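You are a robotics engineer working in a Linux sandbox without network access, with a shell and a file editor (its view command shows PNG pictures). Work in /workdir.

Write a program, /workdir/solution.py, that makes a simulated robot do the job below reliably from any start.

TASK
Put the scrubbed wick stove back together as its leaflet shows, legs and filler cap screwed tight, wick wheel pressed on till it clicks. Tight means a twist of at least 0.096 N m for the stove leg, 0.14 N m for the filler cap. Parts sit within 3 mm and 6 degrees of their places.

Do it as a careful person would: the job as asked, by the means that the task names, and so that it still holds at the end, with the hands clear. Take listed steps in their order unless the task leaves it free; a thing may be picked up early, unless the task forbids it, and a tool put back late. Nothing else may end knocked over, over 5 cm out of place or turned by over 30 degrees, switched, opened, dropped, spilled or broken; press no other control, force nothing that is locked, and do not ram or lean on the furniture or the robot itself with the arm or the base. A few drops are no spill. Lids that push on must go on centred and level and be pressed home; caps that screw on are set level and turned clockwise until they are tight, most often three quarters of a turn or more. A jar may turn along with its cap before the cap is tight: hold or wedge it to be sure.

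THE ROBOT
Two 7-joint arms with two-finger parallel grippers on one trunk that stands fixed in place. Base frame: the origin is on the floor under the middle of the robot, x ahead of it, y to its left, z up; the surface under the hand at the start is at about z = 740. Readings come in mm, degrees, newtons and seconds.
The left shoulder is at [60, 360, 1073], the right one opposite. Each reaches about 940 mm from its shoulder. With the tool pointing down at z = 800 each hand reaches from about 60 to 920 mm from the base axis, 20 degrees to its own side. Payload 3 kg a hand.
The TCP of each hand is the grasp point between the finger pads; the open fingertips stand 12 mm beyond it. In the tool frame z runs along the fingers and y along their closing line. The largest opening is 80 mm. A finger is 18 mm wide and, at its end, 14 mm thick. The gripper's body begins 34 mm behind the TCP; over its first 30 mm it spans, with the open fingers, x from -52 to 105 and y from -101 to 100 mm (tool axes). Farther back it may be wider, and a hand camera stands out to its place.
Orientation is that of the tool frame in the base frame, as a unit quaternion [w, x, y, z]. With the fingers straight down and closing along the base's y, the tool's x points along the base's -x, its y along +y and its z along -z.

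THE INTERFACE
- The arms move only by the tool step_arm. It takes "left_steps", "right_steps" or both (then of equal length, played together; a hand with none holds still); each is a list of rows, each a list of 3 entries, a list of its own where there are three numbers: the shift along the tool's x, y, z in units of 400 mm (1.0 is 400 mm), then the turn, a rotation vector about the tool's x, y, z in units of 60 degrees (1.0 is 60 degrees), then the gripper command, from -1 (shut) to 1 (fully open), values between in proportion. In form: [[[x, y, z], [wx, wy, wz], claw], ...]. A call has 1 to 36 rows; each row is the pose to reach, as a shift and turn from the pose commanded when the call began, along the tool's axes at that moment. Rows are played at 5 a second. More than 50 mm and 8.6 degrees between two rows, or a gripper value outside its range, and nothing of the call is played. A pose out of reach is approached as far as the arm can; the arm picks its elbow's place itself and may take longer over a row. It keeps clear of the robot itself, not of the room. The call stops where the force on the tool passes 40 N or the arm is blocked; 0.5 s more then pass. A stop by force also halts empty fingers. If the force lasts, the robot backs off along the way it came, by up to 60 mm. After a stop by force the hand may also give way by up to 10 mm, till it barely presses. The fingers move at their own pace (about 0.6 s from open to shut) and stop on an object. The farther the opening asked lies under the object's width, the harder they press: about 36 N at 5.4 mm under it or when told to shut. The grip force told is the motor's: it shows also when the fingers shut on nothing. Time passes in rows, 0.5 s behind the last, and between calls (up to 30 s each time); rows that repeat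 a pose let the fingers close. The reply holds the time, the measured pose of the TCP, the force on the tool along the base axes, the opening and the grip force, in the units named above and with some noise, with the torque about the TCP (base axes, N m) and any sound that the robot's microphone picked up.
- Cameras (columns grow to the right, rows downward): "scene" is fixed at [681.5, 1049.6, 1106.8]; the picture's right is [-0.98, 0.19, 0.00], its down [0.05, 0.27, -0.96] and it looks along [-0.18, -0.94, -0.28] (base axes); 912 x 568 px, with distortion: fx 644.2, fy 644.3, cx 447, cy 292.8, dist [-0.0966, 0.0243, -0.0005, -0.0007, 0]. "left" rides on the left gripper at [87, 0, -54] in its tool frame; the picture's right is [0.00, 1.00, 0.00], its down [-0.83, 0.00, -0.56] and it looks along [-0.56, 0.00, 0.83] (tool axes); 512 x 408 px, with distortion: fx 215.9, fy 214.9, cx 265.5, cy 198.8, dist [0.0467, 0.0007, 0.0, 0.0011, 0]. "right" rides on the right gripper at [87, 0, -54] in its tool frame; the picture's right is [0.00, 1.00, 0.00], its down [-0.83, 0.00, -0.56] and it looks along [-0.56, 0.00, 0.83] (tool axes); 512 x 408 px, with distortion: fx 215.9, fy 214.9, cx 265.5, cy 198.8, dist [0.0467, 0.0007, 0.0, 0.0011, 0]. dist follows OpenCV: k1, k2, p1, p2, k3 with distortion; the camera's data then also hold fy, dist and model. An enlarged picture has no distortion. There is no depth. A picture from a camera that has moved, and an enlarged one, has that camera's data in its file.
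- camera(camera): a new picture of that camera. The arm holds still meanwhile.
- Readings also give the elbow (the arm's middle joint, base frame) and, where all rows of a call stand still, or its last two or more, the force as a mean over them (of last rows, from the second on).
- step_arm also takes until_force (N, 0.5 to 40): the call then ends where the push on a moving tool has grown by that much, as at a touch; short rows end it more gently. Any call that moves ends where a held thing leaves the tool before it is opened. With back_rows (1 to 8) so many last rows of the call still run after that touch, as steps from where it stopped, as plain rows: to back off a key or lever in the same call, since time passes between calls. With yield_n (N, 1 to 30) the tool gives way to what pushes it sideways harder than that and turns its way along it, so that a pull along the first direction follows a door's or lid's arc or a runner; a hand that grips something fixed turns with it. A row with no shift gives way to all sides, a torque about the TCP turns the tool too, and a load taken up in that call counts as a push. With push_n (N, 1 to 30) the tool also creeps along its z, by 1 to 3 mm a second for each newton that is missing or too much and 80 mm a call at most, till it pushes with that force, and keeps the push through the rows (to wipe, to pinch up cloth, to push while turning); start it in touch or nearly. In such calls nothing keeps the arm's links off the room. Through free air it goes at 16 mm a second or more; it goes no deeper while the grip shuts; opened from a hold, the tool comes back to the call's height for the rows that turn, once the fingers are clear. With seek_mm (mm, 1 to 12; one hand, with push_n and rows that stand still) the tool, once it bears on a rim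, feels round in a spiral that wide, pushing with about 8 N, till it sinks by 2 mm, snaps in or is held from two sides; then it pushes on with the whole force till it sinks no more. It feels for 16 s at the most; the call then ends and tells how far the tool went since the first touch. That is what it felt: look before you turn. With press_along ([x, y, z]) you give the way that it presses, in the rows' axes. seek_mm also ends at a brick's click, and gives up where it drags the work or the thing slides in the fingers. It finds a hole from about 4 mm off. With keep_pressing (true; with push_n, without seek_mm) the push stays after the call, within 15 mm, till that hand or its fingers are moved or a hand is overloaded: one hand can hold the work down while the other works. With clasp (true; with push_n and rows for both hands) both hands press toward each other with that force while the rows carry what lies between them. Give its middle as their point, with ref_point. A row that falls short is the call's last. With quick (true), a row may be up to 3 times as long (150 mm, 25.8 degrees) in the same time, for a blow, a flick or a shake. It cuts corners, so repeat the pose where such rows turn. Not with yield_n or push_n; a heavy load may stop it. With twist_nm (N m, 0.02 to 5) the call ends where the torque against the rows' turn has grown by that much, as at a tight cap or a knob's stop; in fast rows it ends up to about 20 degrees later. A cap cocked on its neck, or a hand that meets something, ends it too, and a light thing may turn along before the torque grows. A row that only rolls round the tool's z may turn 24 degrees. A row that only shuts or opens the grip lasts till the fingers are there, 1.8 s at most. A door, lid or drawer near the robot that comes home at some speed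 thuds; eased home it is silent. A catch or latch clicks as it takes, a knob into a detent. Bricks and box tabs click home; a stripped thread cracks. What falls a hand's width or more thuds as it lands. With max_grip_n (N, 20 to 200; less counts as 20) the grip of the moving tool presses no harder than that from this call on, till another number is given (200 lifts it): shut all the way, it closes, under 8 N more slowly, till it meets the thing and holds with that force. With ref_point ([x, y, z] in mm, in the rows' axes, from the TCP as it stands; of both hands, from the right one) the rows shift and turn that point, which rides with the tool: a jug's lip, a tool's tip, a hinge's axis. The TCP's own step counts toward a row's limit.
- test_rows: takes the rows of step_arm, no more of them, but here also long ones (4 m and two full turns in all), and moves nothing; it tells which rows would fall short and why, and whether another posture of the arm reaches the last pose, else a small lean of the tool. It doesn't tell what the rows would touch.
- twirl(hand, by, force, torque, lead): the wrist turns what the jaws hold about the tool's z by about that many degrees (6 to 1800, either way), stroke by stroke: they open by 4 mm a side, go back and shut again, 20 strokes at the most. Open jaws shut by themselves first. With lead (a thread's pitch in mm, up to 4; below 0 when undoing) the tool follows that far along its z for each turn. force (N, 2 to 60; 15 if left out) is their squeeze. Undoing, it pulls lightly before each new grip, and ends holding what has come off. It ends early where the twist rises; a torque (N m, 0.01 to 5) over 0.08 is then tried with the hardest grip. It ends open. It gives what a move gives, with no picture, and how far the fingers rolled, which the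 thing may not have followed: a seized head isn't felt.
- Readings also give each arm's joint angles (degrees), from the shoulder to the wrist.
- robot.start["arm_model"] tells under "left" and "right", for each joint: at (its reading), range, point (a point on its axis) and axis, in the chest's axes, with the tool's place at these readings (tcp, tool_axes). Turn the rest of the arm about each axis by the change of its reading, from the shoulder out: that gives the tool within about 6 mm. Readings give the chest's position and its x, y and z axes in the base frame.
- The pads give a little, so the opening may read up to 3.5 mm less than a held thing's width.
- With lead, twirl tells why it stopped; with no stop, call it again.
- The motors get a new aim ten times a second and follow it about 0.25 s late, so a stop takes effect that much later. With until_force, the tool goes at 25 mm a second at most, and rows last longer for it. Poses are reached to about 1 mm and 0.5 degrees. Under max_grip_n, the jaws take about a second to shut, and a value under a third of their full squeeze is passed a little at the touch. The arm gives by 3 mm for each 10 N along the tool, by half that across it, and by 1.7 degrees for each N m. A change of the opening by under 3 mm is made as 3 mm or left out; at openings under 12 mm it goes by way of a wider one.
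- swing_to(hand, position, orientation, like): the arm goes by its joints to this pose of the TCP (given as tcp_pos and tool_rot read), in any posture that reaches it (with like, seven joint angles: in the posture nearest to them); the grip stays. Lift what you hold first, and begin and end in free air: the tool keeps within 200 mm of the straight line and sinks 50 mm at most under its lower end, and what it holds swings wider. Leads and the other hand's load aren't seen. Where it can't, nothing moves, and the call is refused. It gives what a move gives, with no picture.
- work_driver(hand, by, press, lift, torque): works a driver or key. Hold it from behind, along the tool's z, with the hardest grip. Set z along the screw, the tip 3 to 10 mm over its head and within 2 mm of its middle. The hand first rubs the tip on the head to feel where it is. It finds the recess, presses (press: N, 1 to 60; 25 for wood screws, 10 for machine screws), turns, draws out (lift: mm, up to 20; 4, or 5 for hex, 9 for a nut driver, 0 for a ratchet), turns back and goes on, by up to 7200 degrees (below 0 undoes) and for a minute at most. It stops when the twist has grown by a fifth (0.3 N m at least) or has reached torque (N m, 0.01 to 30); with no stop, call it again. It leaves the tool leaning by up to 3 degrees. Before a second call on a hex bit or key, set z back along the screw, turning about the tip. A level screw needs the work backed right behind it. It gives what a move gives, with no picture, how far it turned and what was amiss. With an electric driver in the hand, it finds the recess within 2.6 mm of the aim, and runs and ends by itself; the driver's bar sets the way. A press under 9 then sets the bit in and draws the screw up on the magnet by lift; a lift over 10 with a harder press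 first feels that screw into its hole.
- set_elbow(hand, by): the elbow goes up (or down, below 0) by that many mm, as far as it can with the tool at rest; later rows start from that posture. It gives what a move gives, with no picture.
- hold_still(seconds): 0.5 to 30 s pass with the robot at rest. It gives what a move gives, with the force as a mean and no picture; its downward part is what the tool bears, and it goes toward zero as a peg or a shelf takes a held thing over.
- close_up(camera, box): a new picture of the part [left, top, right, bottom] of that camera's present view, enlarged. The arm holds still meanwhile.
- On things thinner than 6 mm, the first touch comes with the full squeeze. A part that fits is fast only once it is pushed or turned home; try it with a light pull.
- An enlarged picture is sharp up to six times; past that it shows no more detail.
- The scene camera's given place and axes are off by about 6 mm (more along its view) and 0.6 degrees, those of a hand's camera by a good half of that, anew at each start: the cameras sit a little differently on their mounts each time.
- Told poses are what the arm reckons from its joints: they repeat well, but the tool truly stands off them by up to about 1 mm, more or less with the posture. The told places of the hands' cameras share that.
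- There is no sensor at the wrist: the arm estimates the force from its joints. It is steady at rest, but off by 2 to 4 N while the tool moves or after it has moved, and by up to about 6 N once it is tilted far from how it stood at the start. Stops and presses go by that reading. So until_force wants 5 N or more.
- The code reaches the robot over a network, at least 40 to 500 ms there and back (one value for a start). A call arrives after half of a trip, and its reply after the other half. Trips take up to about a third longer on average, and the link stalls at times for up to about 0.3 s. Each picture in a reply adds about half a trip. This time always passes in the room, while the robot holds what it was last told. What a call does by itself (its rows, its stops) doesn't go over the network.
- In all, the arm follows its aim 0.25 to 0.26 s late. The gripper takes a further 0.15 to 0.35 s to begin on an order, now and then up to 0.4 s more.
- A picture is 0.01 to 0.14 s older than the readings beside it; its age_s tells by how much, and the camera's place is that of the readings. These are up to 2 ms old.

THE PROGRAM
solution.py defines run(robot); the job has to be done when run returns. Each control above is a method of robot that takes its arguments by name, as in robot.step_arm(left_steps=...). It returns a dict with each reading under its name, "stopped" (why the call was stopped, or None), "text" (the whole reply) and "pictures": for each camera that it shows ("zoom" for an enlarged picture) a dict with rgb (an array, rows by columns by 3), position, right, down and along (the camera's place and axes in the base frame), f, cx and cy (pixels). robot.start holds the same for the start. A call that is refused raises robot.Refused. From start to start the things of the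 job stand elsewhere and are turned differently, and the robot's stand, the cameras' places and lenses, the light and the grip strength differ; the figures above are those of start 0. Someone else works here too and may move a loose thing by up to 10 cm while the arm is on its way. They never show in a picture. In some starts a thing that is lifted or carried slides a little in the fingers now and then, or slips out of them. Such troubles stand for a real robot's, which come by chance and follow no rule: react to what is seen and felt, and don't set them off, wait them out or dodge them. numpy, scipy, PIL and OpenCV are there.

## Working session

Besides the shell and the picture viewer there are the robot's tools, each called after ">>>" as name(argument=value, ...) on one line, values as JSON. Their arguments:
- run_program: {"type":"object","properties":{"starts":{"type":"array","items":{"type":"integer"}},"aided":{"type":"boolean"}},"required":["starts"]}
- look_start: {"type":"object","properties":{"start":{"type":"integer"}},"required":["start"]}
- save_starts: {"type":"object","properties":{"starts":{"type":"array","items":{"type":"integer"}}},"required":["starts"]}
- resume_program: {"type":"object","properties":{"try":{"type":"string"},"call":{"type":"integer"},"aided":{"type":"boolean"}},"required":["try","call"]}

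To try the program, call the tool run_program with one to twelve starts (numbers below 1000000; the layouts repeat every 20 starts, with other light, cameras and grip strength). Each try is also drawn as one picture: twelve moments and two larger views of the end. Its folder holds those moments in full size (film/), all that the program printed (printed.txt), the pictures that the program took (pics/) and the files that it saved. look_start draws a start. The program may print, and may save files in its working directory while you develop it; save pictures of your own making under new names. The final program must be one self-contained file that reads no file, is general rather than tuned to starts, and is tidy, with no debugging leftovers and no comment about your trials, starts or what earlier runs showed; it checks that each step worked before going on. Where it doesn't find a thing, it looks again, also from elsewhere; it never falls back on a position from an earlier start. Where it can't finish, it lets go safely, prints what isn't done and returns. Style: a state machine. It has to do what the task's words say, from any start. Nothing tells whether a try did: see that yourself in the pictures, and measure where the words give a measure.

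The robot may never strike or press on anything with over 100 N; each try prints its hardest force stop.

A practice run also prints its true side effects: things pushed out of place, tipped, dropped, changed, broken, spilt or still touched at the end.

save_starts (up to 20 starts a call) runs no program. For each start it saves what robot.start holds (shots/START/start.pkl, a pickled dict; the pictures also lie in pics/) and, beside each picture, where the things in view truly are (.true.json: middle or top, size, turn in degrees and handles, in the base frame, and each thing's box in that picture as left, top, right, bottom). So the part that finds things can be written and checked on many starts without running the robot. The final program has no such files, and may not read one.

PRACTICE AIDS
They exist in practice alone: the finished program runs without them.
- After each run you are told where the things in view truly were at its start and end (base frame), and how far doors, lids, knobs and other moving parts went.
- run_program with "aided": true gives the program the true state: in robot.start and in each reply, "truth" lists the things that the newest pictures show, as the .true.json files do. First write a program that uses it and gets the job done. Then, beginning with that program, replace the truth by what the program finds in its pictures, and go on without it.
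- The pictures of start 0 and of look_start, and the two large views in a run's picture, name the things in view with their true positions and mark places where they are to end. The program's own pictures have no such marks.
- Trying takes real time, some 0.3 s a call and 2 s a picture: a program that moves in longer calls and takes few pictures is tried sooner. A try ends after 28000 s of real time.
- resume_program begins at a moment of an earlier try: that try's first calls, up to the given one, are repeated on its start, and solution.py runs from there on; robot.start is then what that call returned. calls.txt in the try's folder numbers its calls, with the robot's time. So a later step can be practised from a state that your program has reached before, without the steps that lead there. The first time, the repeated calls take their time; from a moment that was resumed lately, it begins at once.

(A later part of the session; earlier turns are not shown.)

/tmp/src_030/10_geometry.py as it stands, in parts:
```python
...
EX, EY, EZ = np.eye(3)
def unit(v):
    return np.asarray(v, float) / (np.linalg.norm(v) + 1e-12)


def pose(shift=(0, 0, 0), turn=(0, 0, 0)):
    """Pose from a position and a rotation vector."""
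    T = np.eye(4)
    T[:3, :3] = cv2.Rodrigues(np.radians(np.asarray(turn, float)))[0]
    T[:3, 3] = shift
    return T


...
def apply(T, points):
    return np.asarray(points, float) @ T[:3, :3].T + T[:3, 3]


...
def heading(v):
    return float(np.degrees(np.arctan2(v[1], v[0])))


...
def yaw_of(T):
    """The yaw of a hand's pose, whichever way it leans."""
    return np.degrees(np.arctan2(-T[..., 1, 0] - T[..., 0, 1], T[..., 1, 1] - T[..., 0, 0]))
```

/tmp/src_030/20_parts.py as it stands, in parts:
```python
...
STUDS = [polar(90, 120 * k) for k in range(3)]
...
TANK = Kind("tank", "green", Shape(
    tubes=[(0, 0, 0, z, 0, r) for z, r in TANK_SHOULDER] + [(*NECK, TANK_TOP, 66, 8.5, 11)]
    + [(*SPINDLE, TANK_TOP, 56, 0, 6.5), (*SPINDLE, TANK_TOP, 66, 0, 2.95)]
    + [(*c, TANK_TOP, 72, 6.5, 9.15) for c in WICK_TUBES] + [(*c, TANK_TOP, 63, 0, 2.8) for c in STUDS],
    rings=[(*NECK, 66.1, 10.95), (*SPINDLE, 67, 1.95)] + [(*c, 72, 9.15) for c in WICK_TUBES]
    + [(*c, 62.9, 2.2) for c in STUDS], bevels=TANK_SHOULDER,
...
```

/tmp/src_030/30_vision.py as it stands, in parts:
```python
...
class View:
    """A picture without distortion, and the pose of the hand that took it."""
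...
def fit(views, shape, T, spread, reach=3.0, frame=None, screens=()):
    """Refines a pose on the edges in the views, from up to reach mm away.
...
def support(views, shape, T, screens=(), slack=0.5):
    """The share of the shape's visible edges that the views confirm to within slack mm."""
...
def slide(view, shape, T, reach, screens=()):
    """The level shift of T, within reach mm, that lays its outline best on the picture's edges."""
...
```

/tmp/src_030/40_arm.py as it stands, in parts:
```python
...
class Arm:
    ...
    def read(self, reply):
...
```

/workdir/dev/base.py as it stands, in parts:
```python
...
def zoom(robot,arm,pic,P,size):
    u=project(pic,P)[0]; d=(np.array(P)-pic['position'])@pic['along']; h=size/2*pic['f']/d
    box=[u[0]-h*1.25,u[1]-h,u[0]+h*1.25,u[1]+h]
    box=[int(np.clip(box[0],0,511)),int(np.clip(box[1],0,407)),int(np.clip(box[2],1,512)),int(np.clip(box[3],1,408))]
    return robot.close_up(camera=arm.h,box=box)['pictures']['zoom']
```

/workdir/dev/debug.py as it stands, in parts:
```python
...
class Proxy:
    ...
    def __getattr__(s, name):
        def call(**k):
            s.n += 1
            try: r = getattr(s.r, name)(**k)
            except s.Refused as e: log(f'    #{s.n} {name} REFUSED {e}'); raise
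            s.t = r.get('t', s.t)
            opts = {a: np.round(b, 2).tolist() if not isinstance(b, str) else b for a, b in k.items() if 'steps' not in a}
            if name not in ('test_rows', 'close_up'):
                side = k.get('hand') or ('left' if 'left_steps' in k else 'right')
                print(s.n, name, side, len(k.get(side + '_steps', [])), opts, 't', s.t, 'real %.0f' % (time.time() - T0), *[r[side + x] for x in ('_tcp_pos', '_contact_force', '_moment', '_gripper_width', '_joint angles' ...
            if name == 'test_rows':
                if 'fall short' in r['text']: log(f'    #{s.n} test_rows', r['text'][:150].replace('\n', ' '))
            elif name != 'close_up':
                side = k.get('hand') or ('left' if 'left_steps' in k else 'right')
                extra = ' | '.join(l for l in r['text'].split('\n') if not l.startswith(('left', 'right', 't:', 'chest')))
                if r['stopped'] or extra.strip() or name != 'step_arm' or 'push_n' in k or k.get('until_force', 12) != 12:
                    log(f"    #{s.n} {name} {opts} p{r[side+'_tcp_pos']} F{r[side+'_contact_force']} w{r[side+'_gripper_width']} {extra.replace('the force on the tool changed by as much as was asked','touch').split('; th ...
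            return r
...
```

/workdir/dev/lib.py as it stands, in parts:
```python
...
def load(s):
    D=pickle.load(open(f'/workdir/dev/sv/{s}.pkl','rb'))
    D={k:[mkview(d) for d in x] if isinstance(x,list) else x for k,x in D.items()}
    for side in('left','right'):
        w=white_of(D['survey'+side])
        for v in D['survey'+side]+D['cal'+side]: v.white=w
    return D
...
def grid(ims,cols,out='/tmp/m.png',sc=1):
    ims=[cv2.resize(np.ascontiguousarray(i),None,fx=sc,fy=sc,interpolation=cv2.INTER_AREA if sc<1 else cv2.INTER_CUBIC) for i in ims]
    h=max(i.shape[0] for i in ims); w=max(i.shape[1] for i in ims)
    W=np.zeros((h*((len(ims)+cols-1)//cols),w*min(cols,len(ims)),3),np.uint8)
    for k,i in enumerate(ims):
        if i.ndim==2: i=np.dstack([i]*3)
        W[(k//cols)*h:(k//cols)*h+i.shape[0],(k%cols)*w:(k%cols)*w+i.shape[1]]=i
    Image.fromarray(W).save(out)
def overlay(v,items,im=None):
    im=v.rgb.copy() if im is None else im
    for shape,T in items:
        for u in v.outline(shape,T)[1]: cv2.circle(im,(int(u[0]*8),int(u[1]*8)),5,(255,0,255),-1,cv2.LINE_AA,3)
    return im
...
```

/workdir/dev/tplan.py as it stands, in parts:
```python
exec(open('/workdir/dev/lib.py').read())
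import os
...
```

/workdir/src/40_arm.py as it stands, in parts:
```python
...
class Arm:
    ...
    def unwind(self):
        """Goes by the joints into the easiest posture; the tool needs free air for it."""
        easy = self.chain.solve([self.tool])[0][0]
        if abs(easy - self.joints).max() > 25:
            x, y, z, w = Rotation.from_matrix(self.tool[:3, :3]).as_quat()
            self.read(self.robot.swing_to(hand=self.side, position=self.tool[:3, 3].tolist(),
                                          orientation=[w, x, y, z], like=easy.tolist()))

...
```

View /tmp/m.png

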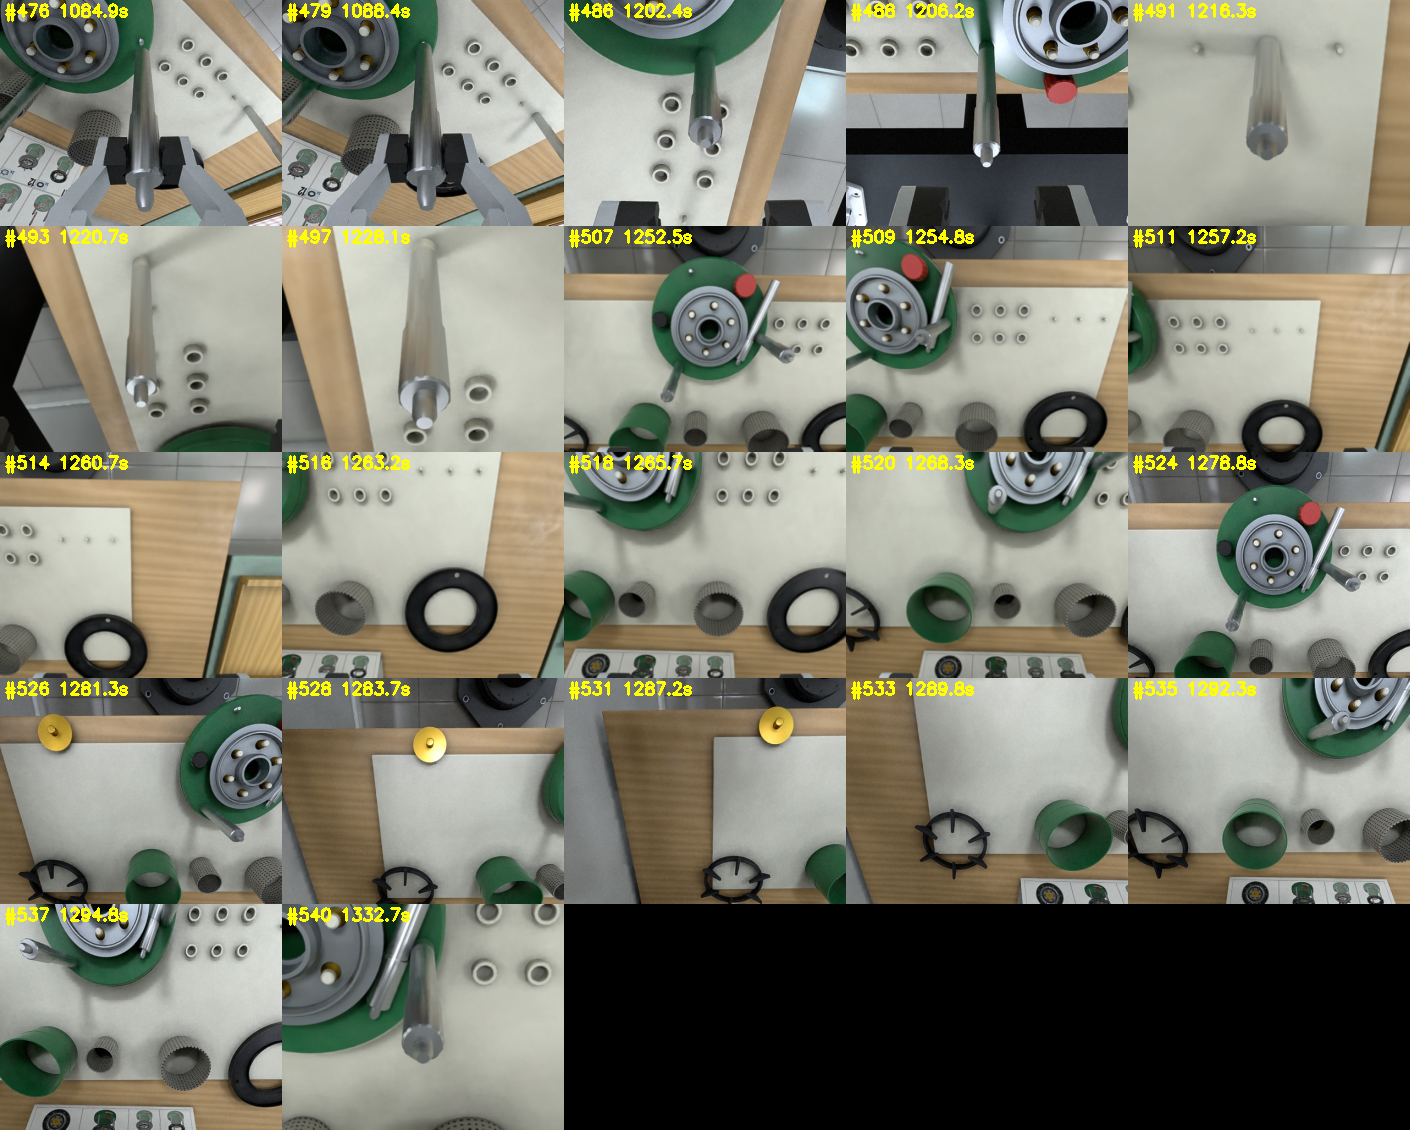

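```bash
cd /workdir && sed -n 18,72p src/30_vision.py; cat runs/030_start615/pics/004_zoom.json; cat > dev/fin.py <<'EOF'
exec(open('/workdir/dev/lib.py').read())
MOUNT=pose((87,0,-54)); _a=unit([-0.5616,0,0.8274]); MOUNT[:3,:3]=np.column_stack([EY,np.cross(_a,EY),_a])
class Fin:
    def __init__(s,run):
        s.calls=[l.split() for l in open(f'/workdir/runs/{run}/calls.txt')]
        fs=sorted(glob.glob(f'/workdir/runs/{run}/pics/*zoom.png'),key=lambda f:int(os.path.basename(f).split('_')[0]))
        s.f={int(c[0]):(c[1],f) for c,f in zip([c for c in s.calls if c[3]=='close_up'],fs)}
    def view(s,n,opening=80,white=np.ones(3,np.float32)):
        t,f=s.f[n]; j=json.load(open(f[:-4]+'.json')); C=pose(j['position']); C[:3,:3]=Rotation.from_matrix(np.column_stack([j['right'],j['down'],j['along']])).as_matrix()
        return View(dict(j,rgb=np.array(Image.open(f).convert('RGB'))),C@inverse(MOUNT),MOUNT,opening,white)
    def between(s,a,b): return [n for n in s.f if a<=n<=b]
    def sheet(s,ns,cols=5,sc=.55):
        ims=[]
        for n in ns:
            im=np.array(Image.open(s.f[n][1]).convert('RGB')); cv2.putText(im,f'#{n} {s.f[n][0]}s',(6,28),0,1,(255,255,0),3); ims.append(im)
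        grid(ims,cols,sc=sc)
EOF
cat > /tmp/v.py <<'EOF'
exec(open('/workdir/dev/fin.py').read())
F=Fin('030_start615'); ims=[]
T0=pose((454.5,-55,749.5))
v=F.view(507); T,_=max((slide(v,TANK.shape,pose((385,-60,749.5),EZ*y),40) for y in range(-60,-20,4)),key=lambda h:h[1]); T=fit([v,F.view(524)],TANK.shape,T,(5,5,0,0,0,4),3); print(T[:3,3],heading(T[:3,0]),[apply(T,(*s,0)).round() for s in STUDS],[apply(T0,(*s,0)).round() for s in STUDS])
for n in (479,486,488,493,497,507):
    v=F.view(n); print(n,v.tool[:3,3].round(),round(yaw_of(v.tool)),'%.2f %.2f'%(support([v],TANK.shape,T0),support([v],TANK.shape,T)))
    ims.append(overlay(v,[(TANK.shape,T0)]))
grid(ims,3,sc=.9)
EOF
python /tmp/v.py
```

```text
class View:
    """A picture without distortion, and the pose of the hand that took it."""

    def __init__(self, picture, tool, mount, opening, white):
        self.rgb = picture["rgb"]
        self.smooth = cv2.GaussianBlur(self.rgb.astype(np.float32), (0, 0), 0.8)
        self.focal, self.centre = picture["f"], np.array([picture["cx"], picture["cy"]])
        self.tool, self.mount, self.opening, self.white = tool, mount, opening, white
        self.masks = {}

    @property
    def camera(self):
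        return self.tool @ self.mount

    @property
    def eye(self):
        return self.camera[:3, 3]

    def project(self, points):
        q = apply(inverse(self.camera), points)
        return self.focal * q[..., :2] / np.maximum(q[..., 2:], 1) + self.centre

    def ray(self, pixel):
        return unit(self.camera[:3, :3] @ np.append((np.asarray(pixel) - self.centre) / self.focal, 1))

    def on_plane(self, pixel, z):
        ray = self.ray(pixel)
        return self.eye + ray * (z - self.eye[2]) / ray[2]

    def pixels_per_mm(self, point):
        return self.focal / max(apply(inverse(self.camera), point)[2], 1)

    def inside(self, pixels, margin=3):
        size = np.array(self.rgb.shape[1::-1])
        within = (pixels >= margin) & (pixels <= size - 1 - margin)
        return within[..., 0] & within[..., 1]

    def outline(self, shape, T, screens=()):
        """Visible edge points of a shape at T: in its own frame, in pixels, and their normals."""
        own, tangents = shape.edges(apply(inverse(T), self.eye))
        points = apply(T, own)
        pixels = self.project(points)
        along = self.project(points + 0.1 * tangents @ T[:3, :3].T) - pixels
        normals = along[:, ::-1] * (1, -1) / (np.linalg.norm(along, axis=1, keepdims=True) + 1e-9)
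        seen = self.inside(pixels) & ~behind_fingers(self, points)
        seen[seen] = ~screened(points[seen], self.eye, screens)
        return own[seen], pixels[seen], normals[seen]

    def dotted(self):
        """Where the picture is thick with dark dots, as on the pierced sleeves."""
        radius = int(np.clip(2.2 * self.pixels_per_mm(self.on_plane(self.centre, TABLE_HEIGHT + 50)), 2, 12))
        grey, slant = self.smooth.mean(2) + 4, np.eye(2 * radius + 1, dtype=np.uint8)
        strokes = [slant, slant[::-1].copy(), slant.max(0, keepdims=True), slant.max(1, keepdims=True)]
        dots = grey < 0.94 * np.min([cv2.morphologyEx(grey, cv2.MORPH_CLOSE, stroke) for stroke in strokes], 0)
        patches = cv2.morphologyEx(dots.astype(np.uint8), cv2.MORPH_CLOSE, disc(2 * radius))
{"position": [464.9, 30.1, 1270.9], "right": [-0.001, 1.0, 0.0024], "down": [0.9264, -0.0, 0.3765], "along": [0.3765, 0.0026, -0.9264], "f": 337.9, "cx": 256.5, "cy": 301.2, "age_s": 0.108}[379.44 -45.56 749.5 ] -39.5653839211336 [array([ 449., -103.,  750.]), array([394.,  43., 750.]), array([295., -77., 749.])] [array([544., -55., 750.]), array([410.,  23., 750.]), array([ 409., -133.,  750.])]
479 [409.  23. 945.] 41 0.31 0.24
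486 [ 410.    6. 1029.] 100 0.25 0.24
488 [ 469.   21. 1018.] -180 0.39 0.24
493 [403. 358. 959.] -100 0.00 0.00
497 [393. 300. 924.] -93 0.00 0.00
507 [ 416.  -55. 1086.] 0 0.27 0.46
```

View /tmp/m.png

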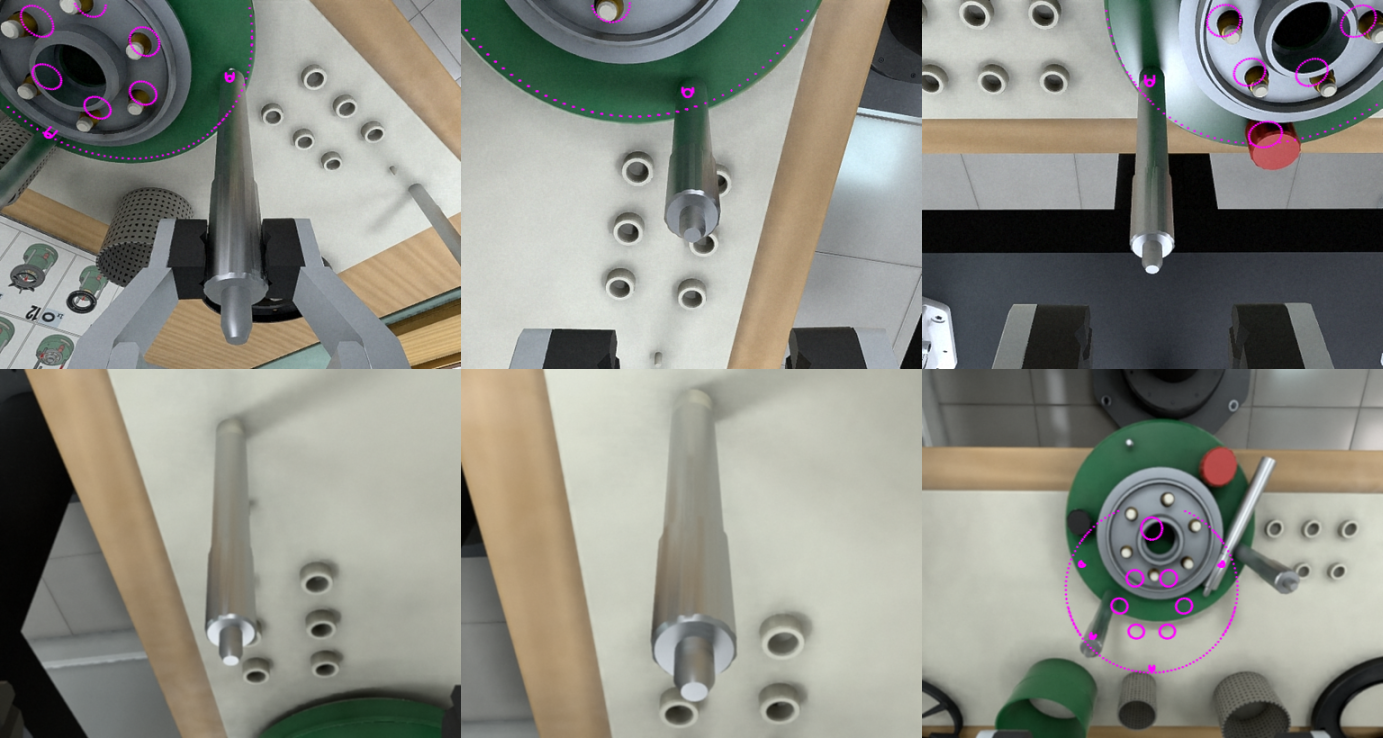

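```bash
cd /workdir; md5sum solution.py; ls runs | tail -15; wc -l src/*.py; cat dev/fin.py
```

```text
13ff7e8715e301f23bbf776ca0b1ee67  solution.py
029_start510
029_start511
029_start519
030_start601
030_start603
030_start605
030_start608
030_start609
030_start612
030_start613
030_start614
030_start615
030_start616
030_start617
030_start618
   102 src/10_geometry.py
   243 src/20_parts.py
   299 src/30_vision.py
   354 src/32_bench.py
    55 src/35_kinematics.py
   168 src/40_arm.py
   264 src/50_plan.py
   544 src/60_job.py
  2029 total
exec(open('/workdir/dev/lib.py').read())
MOUNT=pose((87,0,-54)); _a=unit([-0.5616,0,0.8274]); MOUNT[:3,:3]=np.column_stack([EY,np.cross(_a,EY),_a])
class Fin:
    def __init__(s,run):
        s.calls=[l.split() for l in open(f'/workdir/runs/{run}/calls.txt')]
        fs=sorted(glob.glob(f'/workdir/runs/{run}/pics/*zoom.png'),key=lambda f:int(os.path.basename(f).split('_')[0]))
        s.f={int(c[0]):(c[1],f) for c,f in zip([c for c in s.calls if c[3]=='close_up'],fs)}
    def view(s,n,opening=80,white=np.ones(3,np.float32)):
        t,f=s.f[n]; j=json.load(open(f[:-4]+'.json')); C=pose(j['position']); C[:3,:3]=Rotation.from_matrix(np.column_stack([j['right'],j['down'],j['along']])).as_matrix()
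        return View(dict(j,rgb=np.array(Image.open(f).convert('RGB'))),C@inverse(MOUNT),MOUNT,opening,white)
    def between(s,a,b): return [n for n in s.f if a<=n<=b]
    def sheet(s,ns,cols=5,sc=.55):
        ims=[]
        for n in ns:
            im=np.array(Image.open(s.f[n][1]).convert('RGB')); cv2.putText(im,f'#{n} {s.f[n][0]}s',(6,28),0,1,(255,255,0),3); ims.append(im)
        grid(ims,cols,sc=sc)
```

```bash
cd /workdir; cat src/60_job.py
```

```text
# -------------------------------------------------------------------------------- state machine


class State(Enum):
    CALIBRATE = auto()
    SURVEY = auto()
    CHOOSE = auto()
    LOCATE = auto()
    PLAN = auto()
    PICK = auto()
    CARRY = auto()
    SEAT = auto()
    FASTEN = auto()
    RELEASE = auto()
    VERIFY = auto()
    RECOVER = auto()
    FINISH = auto()
    DONE = auto()


FIRST_LOOKS = [(540, 30), (460, -120), (460, 200), (640, 0)]                    # in the base frame
CALIBRATION_VIEWS = [(0, 30, 310), (-70, 5, 280), (-110, 0, 200), (0, -15, 290), (60, 0, 200), (50, 15, 270)]
SURVEY_STATIONS = [(-80, 70), (-60, 240), (-80, 410), (-50, 530), (60, 380), (60, 190), (60, 10)]  # from the tank
SURVEY_SHIFTS = [(0, 0), (-35, -70), (45, -40), (-20, 30)]
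PARKING_HEIGHT = 1280
FLOOR = 170             # above the mat, where the hand clears even a part that it doesn't know of
SEEN = 0.5              # the share of its edges that must show for a part to be where it is thought
GIVE = 0.3              # mm by which the arm gives along the tool for each newton
MOST_TROUBLES = 12      # mishaps and detours for one part


class Assembly:
    """The state machine: each state is a method that returns the next one."""

    def __init__(self, robot):
        self.robot = robot
        self.arms = [Arm(robot, "left"), Arm(robot, "right")]
        self.todo = [replace(step, spots=list(step.spots)) for step in LEAFLET]
        self.tank = self.bench = self.site = self.thing = self.move = None
        self.blocked = None         # the part that another is being moved away from
        self.phantoms = []          # doubtful finds that came to nothing
        self.dead_ends = []         # poses from which no arm could bring a part home
        self.views = []
        self.holding = False
        self.felt_home = False      # whether the part has clicked, or run down its whole thread
        self.surveys = self.troubles = self.attempts = 0

    def run(self, state=State.CALIBRATE):
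        while state is not State.DONE:
            try:
                state = getattr(self, state.name.lower())()
            except (Trouble, self.robot.Refused, ValueError) as trouble:     # the last: too little to compute with
                print(f"{state.name.lower()}: {trouble}")
                self.troubles += 1
                state = State.RECOVER if self.troubles < MOST_TROUBLES + 3 else State.FINISH

    @property
    def step(self):
        return self.todo[0]

    @property
    def clicked(self):
        """Whether the wheel, the one part that snaps on, has been heard to."""
        return any(arm.clicked for arm in self.arms)

    # ----- moving about

    def park(self, arm):
        """Brings an arm out of the way and into an easy posture; returns whether it had to move."""
        middle = 0 if self.tank is None else self.tank[1, 3]
        goal = hand_pose((450, middle + arm.sign * 420, PARKING_HEIGHT))
        away = np.linalg.norm(goal - arm.tool) > 10
        if away:
            self.travel(arm, goal)
            arm.unwind()
        return away

    def use(self, arm):
        """Makes an arm the working one; the other gets out of its way."""
        self.park(self.arms[arm is self.arms[0]])
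        self.arm = arm

    def way(self, arm, start, goal, load=np.zeros((0, 3))):
        """The poses from over start to over goal; a load, which might slip, is carried low.

        Where that spares the arm a contortion, an empty hand stays low too, or the hand straightens midway.
        """
        if not self.site:
            return [raised(T, max(TABLE_HEIGHT + 320 - T[2, 3], 0)) for T in (start, goal)]
        level, thing = self.bench.level, self.site.thing
        low = level + self.bench.unknown_height() + CLEARANCE
        over = apply(thing.pose, thing.shape.hull)[:, 2].max() + CLEARANCE if thing else low
        pace, floors = (28.0, [low]) if len(load) else (38.0, [level + FLOOR, max(low, over)])
        direct = [start] + arm.route([goal], pace, start)
        midway = direct[len(direct) // 2]
        straightened = [start] + arm.route([hand_pose(midway[:3, 3], yaw_of(midway)), goal], pace, start)
        ways = []
        for rows, floor in product((direct, straightened), floors):
            ways.append([raised(T, lift) for T, lift in zip(rows, self.site.lifts(arm, rows, load, floor))])
            if not arm.contorts(ways[-1]):
                return ways[-1]
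        return ways[0]

    def travel(self, arm, goal, load=np.zeros((0, 3))):
        """Up, across, and slowly down."""
        way = self.way(arm, arm.tool, goal, load)
        arm.go(*way, pace=30.0 if len(load) else 40.0)
        arm.lift_elbow()
        if way[-1][2, 3] > goal[2, 3] + 0.5:
            arm.creep(goal)

    def inspect(self, margin):
        """Two close views of the thing from different sides."""
        views, hull = [], apply(self.thing.pose, self.thing.shape.hull)
        for goal in self.site.viewpoints(self.arm, self.bench.level + FLOOR + 15, self.letdowns(self.thing)):
            self.travel(self.arm, goal)
            views.append(self.arm.look(hull, margin))
        return views

    def places(self, step):
        """The places of a step that are still free."""
        return [self.bench.tank.pose @ pose((*spot, step.height), EZ * step.yaw) for spot in step.spots]

    def nearest_place(self, T):
        return min(enumerate(self.places(self.step)), key=lambda entry: np.linalg.norm((entry[1] - T)[:2, 3]))

    def cut_off(self, thing):
        """Whether the stove will have grown into the way of both arms by the time that a part is due."""
        earlier = list(takewhile(lambda step: step.kind is not thing.kind, self.todo))
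        kinds = [step.kind for step in earlier]
        future = [other for other in self.bench.things if other.seated or other.kind not in kinds]
        future += [Thing(step.kind, T) for step in earlier for T in self.places(step)]
        picks = Site(self.bench.holding(future), thing).picks(self.arms, UPRIGHT_PITCHES, anyhow=False)
        return not picks or picks[0][0] > AWKWARD + 1

    # ----- states

    def calibrate(self):
        """Finds the tank, and by it how each camera sits on its hand."""
        for arm in self.arms:
            self.use(arm)
            if arm.calibrated:
                continue
            centre = self.first_look() if self.tank is None else apply(self.tank, EZ * TANK_TOP)
            views, poses = [], []
            for yaw, pitch, distance in CALIBRATION_VIEWS:
                goals = [arm.aimed(centre, distance, k * yaw * arm.sign, k * pitch) for k in (1, 0.8, 0.6, 0.4, 0)]
                arm.go(next((goal for goal, short in zip(goals, arm.chain.solve(goals)[1])
                             if short < 1 and arm.can_follow([goal])), goals[-1]))
                views.append(arm.look(centre + EZ * 10, 105))
                starts = poses[-1:] or [pose(centre - EZ * TANK_TOP, EZ * turn) for turn in range(0, 60, 8)]
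                T, _ = max((slide(views[-1], TANK.shape, T, 24) for T in starts), key=lambda hit: hit[1])
                poses.append(fit(views[-1:], TANK.shape, T, (5, 5, 6, 0.4, 0.4, 4), 3))
                centre = apply(poses[-1], EZ * TANK_TOP)
            mount, tank = calibrate_mount(views, poses)
            if support(views, TANK.shape, tank) < 0.8:
                self.tank = None
                raise Trouble("the views of the tank don't agree")
            arm.mount, arm.calibrated, self.tank = mount, True, tank
        return State.SURVEY

    def first_look(self):
        for x, y in FIRST_LOOKS:
            self.travel(self.arm, self.arm.drawn_in(hand_pose((x, y, 1200), 0, 12)))
            centre = rough_tank(self.arm.overview(), TABLE_HEIGHT + MAT_THICKNESS + TANK_TOP)
            if centre is not None:
                return centre
        raise Trouble("the tank is not to be seen")

    def survey(self):
        """Finds every loose thing; where some are missing or in doubt, it adds views from elsewhere."""
        views = []
        for _ in range(2):
            views += self.overviews(SURVEY_SHIFTS[self.surveys % len(SURVEY_SHIFTS)])
            self.surveys += 1
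            bench = self.bench = self.bench or Bench(self.tank, views)
            loose = [thing for thing in bench.things if not thing.seated]
            bench.things = [thing for thing in bench.things if thing.seated]
            bench.track_stove(views, [], 110)
            for kind, count in STOCK.items():
                count -= sum(thing.kind is kind for thing in bench.things)
                spots = bench.spots(np.clip(kind.shape.radius / 6, 2.5, 4.5))
                hints = [thing.pose for thing in loose if thing.kind is kind]
                found = Search(views, kind, bench, bench.things).find(spots, count, hints) if count else []
                bench.things += sorted((thing for thing in found if thing.likeness > 0.35), key=self.doubt)[:count]
            bench.lift_sunken()
            self.site = Site(bench)
            if not bench.unaccounted():
                break
        return State.CHOOSE

    def letdowns(self, thing):
        """How often a find like this one has come to nothing."""
        return sum(np.linalg.norm(old.middle - thing.middle) < 20 for old in self.phantoms if old.kind is thing.kind)

    def doubt(self, thing):
        return 0.15 * self.letdowns(thing) - thing.likeness

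    def overviews(self, shift):
        views = []
        for arm in sorted(self.arms, key=lambda arm: arm is not self.arm):
            self.use(arm)
            arm.aim_jaws(80)
            own = []
            for x, y in np.add(SURVEY_STATIONS, shift):
                level = hand_pose((0, 0, 0), 0, 8)
                eye = self.tank[:3, 3] + (x, np.maximum(arm.sign * y, -480), 400)
                self.travel(arm, arm.drawn_in(placed(level, eye - (level @ arm.mount)[:3, 3])))
                own.append(arm.overview())
            arm.white = white_of(own)
            for view in own:
                view.white = arm.white
            views += own
        return views

    def choose(self):
        """Takes the next part; those that lie go first, as a leaning hand needs room on the stove.

        Before the tall legs go on, parts that they would cut off are fetched nearer.
        """
        if not self.todo:
            return State.FINISH
        loose = [thing for thing in self.bench.things if thing.kind is self.step.kind and not thing.seated]
        if self.step.kind is LEG and len(self.step.spots) == len(STUDS):
            later = [thing for thing in self.bench.things if thing.kind in [step.kind for step in self.todo[1:]]]
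            loose = [thing for thing in later if thing.tries < 2 and self.cut_off(thing)] or loose
        if not loose:
            raise Trouble(f"no {self.step.kind.name} is to be seen")
        self.thing = min(loose, key=lambda part: (part.tries, part.likeness < CLEAR, part.tilt < 45, part.middle[1]))
        self.thing.tries += 1
        self.use(self.arms[int(self.thing.middle[1] < self.bench.tank.pose[1, 3] - 30)])
        return State.LOCATE

    def locate(self):
        """Measures where the part is now."""
        thing = self.thing
        self.site = Site(self.bench, thing)
        self.arm.aim_jaws(80)
        self.views = self.inspect(25)
        search = Search(self.views, thing.kind, self.bench, self.bench.others(thing))
        best = search.settle(thing.pose)
        if best.likeness < SURE or best.tilt > 5:
            rivals = search.find(grid_over(thing.middle - 24, thing.middle + 24, 2), 1)
            best = search.polish(max([best] + rivals, key=lambda seen: seen.likeness))
        thing.likeness = best.likeness
        if best.likeness < 0.4:
            raise Trouble(f"the {thing.kind.name} is not where it was")
        thing.pose = best.pose
        thing.pose = self.bench.grounded(self.views, thing)
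        return State.PLAN

    def plan(self):
        """Chooses arm, grasp and target: the part's place or, failing that, a rest for a better grasp."""
        step, thing, site = self.step, self.thing, self.site
        arms = sorted(self.arms, key=lambda arm: arm is not self.arm)
        blocked, self.blocked = self.blocked, None
        if self.troubles >= MOST_TROUBLES:
            return State.FINISH
        if thing.kind is not step.kind:
            rests = site.rests([90 * (thing.tilt > 45)], away_from=blocked) if blocked or self.cut_off(thing) else []
            self.move = self.first_in_reach(site.plans(arms, rests, PITCHES, False))
            return State.PICK if self.move else State.CHOOSE
        fellows = [other for other in self.bench.others(thing) if other.kind is thing.kind and not other.seated]
        spared = sum(other.tilt > 45 for other in fellows) if thing.tilt < 45 else 0
        homes = [raised(T @ spin(yaw), step.proud) for T in self.places(step)[:max(len(step.spots) - spared, 1)]
                 for yaw in range(0, 360, step.kind.period or 10)]
        self.move = self.first_in_reach(site.plans(arms, homes, [0] if step.torque else UPRIGHT_PITCHES, True))
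        if not self.move or self.move.cost > AWKWARD:
            if any(other.tries < min(thing.tries, 2) for other in fellows):
                return State.CHOOSE
            self.move = self.first_in_reach(site.uprighting(arms) + [self.move] * bool(self.move))
        if not self.move and thing.tilt > 45:
            self.move = self.laying(arms, [] if step.torque else homes)
        if not self.move or (lean_of(self.move.grasp) > thing.tilt + 35 and self.troubles < 4):
            if obstacle := (thing.likeness > CLEAR or self.troubles > 3) and site.obstacle(arms):
                self.thing, self.blocked = obstacle, thing
                self.troubles += 1
                return State.LOCATE
        if not self.move:
            raise Trouble(f"no way to take the {thing.kind.name}")
        return State.PICK

    def laying(self, arms, homes):
        """A plan that lays the part down anew, so that an arm can go on with it from there."""
        site = self.site
        if self.thing.tilt > 120:
            return self.first_in_reach(site.plans(arms, site.rests([90, 105]), PITCHES, False))
        self.dead_ends.append(self.thing.pose)
        outlooks = [(T, onward) for T, onward in site.outlooks(arms, homes)
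                    if not any(np.allclose(T[:3, 2:], end[:3, 2:], atol=(0.4, 50)) for end in self.dead_ends)]
        for first in range(0, len(outlooks), 12):
            rests = [T @ spin(roll) for T, onward in outlooks[first:first + 12] if self.first_in_reach([onward])
                     for roll in (0, 180)]
            if move := self.first_in_reach(site.plans(arms, rests, PITCHES, False)):
                return move
        return None

    def first_in_reach(self, plans):
        """The cheapest plan whose whole way the arm can follow, with ease if there is such a one."""
        plans, makeshift = sorted(plans, key=lambda plan: plan.cost), None
        for _ in range(16):
            if not plans or (makeshift and plans[0].cost > makeshift.cost + DETOUR):
                break
            plan, arm = plans[0], plans[0].arm
            self.use(arm)
            there = self.way(arm, arm.tool, doorstep(plan.grasp, self.thing.kind, plan.origin))
            onward = self.way(arm, plan.grasp, plan.release, apply(plan.held, self.thing.shape.hull))
            if arm.can_follow([*there, plan.grasp, *onward, plan.release]):
                if not (arm.contorts(there) or arm.contorts(onward)):
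                    return plan
                makeshift = makeshift or plan
            elif self.park(arm):        # its posture may have been the hindrance
                continue
            plans = [other for other in plans if not other.resembles(plan)]
        return makeshift

    def pick(self):
        """Has a last look from just above the part, takes it and lifts it."""
        self.use(self.move.arm)
        self.felt_home = False
        arm, thing, move = self.arm, self.thing, self.move
        shape, others = thing.shape, self.bench.others(thing)
        hull = apply(thing.pose, shape.hull)
        arm.aim_jaws(move.opening)
        entry = doorstep(move.grasp, thing.kind, thing.pose)
        self.travel(arm, raised(entry, hull[:, 2].max() + 28 - entry[2, 3]))
        view, seen = arm.look(hull, 8), thing.pose
        if len(view.outline(shape, seen, others)[0]) > 0.3 * len(view.outline(shape, seen)[0]) + 20:
            seen = fit([view], shape, seen, (1.5, 1.5, 0, 0, 0, 0), 2.5, pose(thing.middle), others)
            if support([view], shape, seen, others, 0.8) < SEEN - 0.1:
                raise Trouble(f"the {thing.kind.name} has moved")
        entry, grasp = seen @ inverse(thing.pose) @ [entry, move.grasp]
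        thing.pose = seen
        arm.creep(placed(entry, (*entry[:2, 3], arm.tool[2, 3] - 8)))
        free = arm.force[2]
        arm.creep(entry)
        arm.creep(grasp)
        if arm.force[2] > free + 5:
            arm.go(raised(arm.tool, GIVE * (arm.force[2] - free) + 0.5))
        arm.set_jaws(0)
        if not -4 < arm.opening - move.width < 3:
            raise Trouble(f"the jaws shut to {arm.opening:.1f} mm on the {thing.kind.name}")
        move.held = inverse(arm.tool) @ grasp @ move.held
        move.held[1, 3] = (inverse(grasp) @ seen)[1, 3]
        if self.in_place():
            if self.step.clicks or self.step.torque and thing.tries < 2:
                move.target = seen
                return State.FASTEN
            if self.step.torque:
                self.unscrew()
        if arm.feel(raised(arm.tool, 25), 18):
            raise Trouble(f"the {thing.kind.name} is stuck")
        self.holding, self.attempts = True, 0
        return State.CARRY

    def in_place(self):
        """Whether the part is on or about one of its places."""
        return np.linalg.norm((self.nearest_place(self.thing.pose)[1] - self.thing.pose)[:3, 3]) < 12

    def unscrew(self):
        """Winds up the wrist, undoes the part by the length of its thread and takes hold of it again."""
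        arm, left = self.arm, self.step.turn + 90
        arm.set_jaws(self.move.width + 8)
        arm.go(arm.tool @ spin(arm.joints[6] + 90))
        for _ in range(3):
            if left > 30 and arm.opening > self.move.width + 3:
                left -= arm.twirl(-left, 2 * self.step.torque, self.step.pitch)[0]
        arm.set_jaws(0)

    def load(self):
        return apply(self.move.held, self.thing.shape.surface[::7])

    def hover(self, margin, gap):
        """The tool pose at which the part hangs a gap above all that is within margin of its target."""
        return raised(self.move.release, gap + max(self.site.rise(self.load(), [self.move.release], margin), 0))

    def carry(self):
        """Brings the part over its target."""
        self.travel(self.arm, self.hover(20, 14), self.load())
        if not self.sight(25) and self.move.homeward:
            raise Trouble("the stove is not where it was")
        return State.SEAT

    def sight(self, reach=0):
        """Measures in one picture how the part sits in the hand and, if it shows, where the stove is."""
        arm, thing, move = self.arm, self.thing, self.move
        shape, tank = thing.shape, self.bench.tank
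        around = apply(move.target, circle(0, 0, 10, 45, 8))
        view = arm.look(np.vstack([apply(arm.tool @ move.held, shape.hull), around]), 6)
        held = measure_in_hand(view, thing.kind, move.held, move.grasp)
        if held is None:
            raise Trouble(f"the {thing.kind.name} does not show in the hand")
        move.held, thing.pose = held, view.tool @ held
        before = tank.pose
        shown = move.homeward and self.bench.track_stove([view], [thing], reach)
        if shown:
            move.target = tank.pose @ inverse(before) @ move.target
        if np.linalg.norm(tank.pose - before) > 3:
            self.site = Site(self.bench, thing)
        return shown

    def seat(self):
        """Lowers the part by feel; where it lands on a rim, the hand feels round for the way in."""
        arm, move = self.arm, self.move
        self.attempts += 1
        arm.creep(placed(move.release, (*move.release[:2, 3], self.hover(20, 14)[2, 3])))
        arm.creep(self.hover(6, 4))
        self.sight()
        arm.creep(self.hover(6, 3))
        fastened = self.move.homeward and (self.step.torque or self.step.clicks)
        arm.feel(raised(move.release, -self.step.proud if fastened else 0), 7, pace=2.5)
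        if self.move.homeward and self.height_left() > 2.5:
            arm.seek(4, 8)
            if self.thing.kind.grip.offset:
                self.sight()
        if self.height_left() < 2.5 or not self.move.homeward:
            return State.FASTEN if fastened else State.RELEASE
        if self.attempts >= 3:
            raise Trouble(f"the {self.thing.kind.name} does not go into its place")
        arm.go(raised(arm.tool, self.hover(20, 14)[2, 3] - arm.tool[2, 3]), pace=8)
        return State.CARRY

    def height_left(self):
        return (self.arm.tool @ self.move.held - self.move.target)[2, 3]

    def fasten(self):
        """Presses the part on till it clicks, or screws it on till it is tight."""
        arm, step = self.arm, self.step
        self.holding = False
        if step.torque:
            turn = 0
            for _ in range(4):
                rolled, tight = arm.twirl(1440, step.torque, step.pitch)
                turn += rolled
                if tight:
                    self.felt_home = turn > 0.8 * step.turn
                    return State.RELEASE
            raise Trouble(f"the {step.kind.name} does not get tight")
        if not self.clicked:
            arm.feel(raised(arm.tool, -32), 30, pace=1.0)
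        self.let_go()
        if not self.clicked:
            top = apply(self.nearest_place(self.move.target)[1], EZ * step.kind.shape.height)
            arm.creep(raised(arm.tool, 30))
            arm.aim_jaws(0)
            arm.go(hand_pose(top + EZ * 30, yaw_of(arm.tool)), pace=10)
            arm.feel(raised(arm.tool, -35), 34, pace=1.5)
        if not self.clicked:
            raise Trouble(f"the {step.kind.name} did not click")
        self.felt_home = True
        return State.RELEASE

    def let_go(self):
        """Opens the jaws as far as there is room."""
        openings = self.move.width + np.array([12, 8, 5])
        self.arm.set_jaws(next((opening for opening in openings
                                if self.site.rise(finger_points(opening), [self.arm.tool], 1) < 0), openings[-1]))
        self.holding = False

    def release(self):
        """Lets go of the part and lifts the hand off."""
        arm, thing = self.arm, self.thing
        thing.pose = self.move.target
        if self.holding:
            self.let_go()
        away = doorstep(arm.tool, thing.kind, thing.pose, BACKING)
        sinking = away is not arm.tool
        if sinking:
            arm.aim_jaws(arm.opening + 30)
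            arm.creep(away)
        arm.creep(raised(arm.tool, 30))
        if self.move.homeward:
            return State.VERIFY
        self.troubles += 1
        return State.SURVEY if sinking else State.LOCATE

    def verify(self):
        """Looks whether the part sits in its place; one that is off is taken again."""
        thing, step, others = self.thing, self.step, self.bench.others(self.thing)
        shape, period = thing.shape, thing.kind.period
        thing.pose = self.nearest_place(thing.pose)[1]
        self.views = self.inspect(40)
        self.bench.track_stove(self.views, [thing], 25)
        for view in self.views:
            self.bench.anchor(view, [thing])
        index, place = self.nearest_place(thing.pose)
        options = []
        for lift, lean, trust in ((0, 0, 1), (0, 3, 0.88), (5, 3, 0.88), (10, 3, 0.88)):
            T = fit(self.views, shape, raised(place, lift), (3, 3, 3, lean, lean, 3 * bool(period)), 3, screens=others)
            options.append((trust * support(self.views, shape, T, others, 0.8), T))
        share, thing.pose = max(options, key=lambda option: option[0])
        if self.felt_home:
            thing.pose = place
        elif share < SEEN:
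            raise Trouble(f"the {thing.kind.name} does not show in its place")
        off = apply(inverse(place), thing.middle) - shape.middle
        gap = max(np.linalg.norm(off[:2]), off[2])
        angle = max(thing.tilt, abs(heading((inverse(place) @ thing.pose)[:3, 0])) * bool(period))
        if gap > min(2.2 + 0.3 * thing.tries, 3) or angle > 5:
            print(f"the {thing.kind.name} is {gap:.1f} mm and {angle:.0f} degrees off")
            thing.tries += 1
            self.troubles += 1
            return State.PLAN
        thing.pose = place @ pose(off * (0.5, 0.5, 0))
        thing.seated, self.troubles = True, 0
        self.site = Site(self.bench)
        del step.spots[index]
        if not step.spots:
            del self.todo[0]
        return State.CHOOSE

    def recover(self):
        """Gets the hand clear; a part that it still holds goes back to where it was, or straight down."""
        arm, move = self.arm, self.move
        if self.holding and arm.opening > max(move.width - 4, 0.4 * move.width):
            if move.target is not move.origin:
                move.target, move.homeward = move.origin, False
                return State.CARRY
            arm.feel(raised(arm.tool, TABLE_HEIGHT - apply(arm.tool, self.load())[:, 2].min()), 7, pace=2.5)
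        if self.thing and not self.thing.seated and self.thing.likeness < CLEAR:
            self.phantoms.append(self.thing)
        self.holding = False
        arm.set_jaws(arm.opening + 6)
        if arm.tool[2, 3] < TABLE_HEIGHT + 300:
            arm.feel(raised(arm.tool, 60), 25)
        if self.troubles >= MOST_TROUBLES:
            return State.FINISH
        return State.SURVEY if all(arm.calibrated for arm in self.arms) else State.CALIBRATE

    def finish(self):
        """Tells what is left undone and takes both hands away."""
        for step in self.todo:
            print(f"not done: {len(step.spots)} x {step.kind.name}")
        for arm in sorted(self.arms, key=lambda arm: arm is not self.arm):
            with suppress(Trouble, self.robot.Refused):
                self.park(arm)
        return State.DONE


def run(robot):
    Assembly(robot).run()
```

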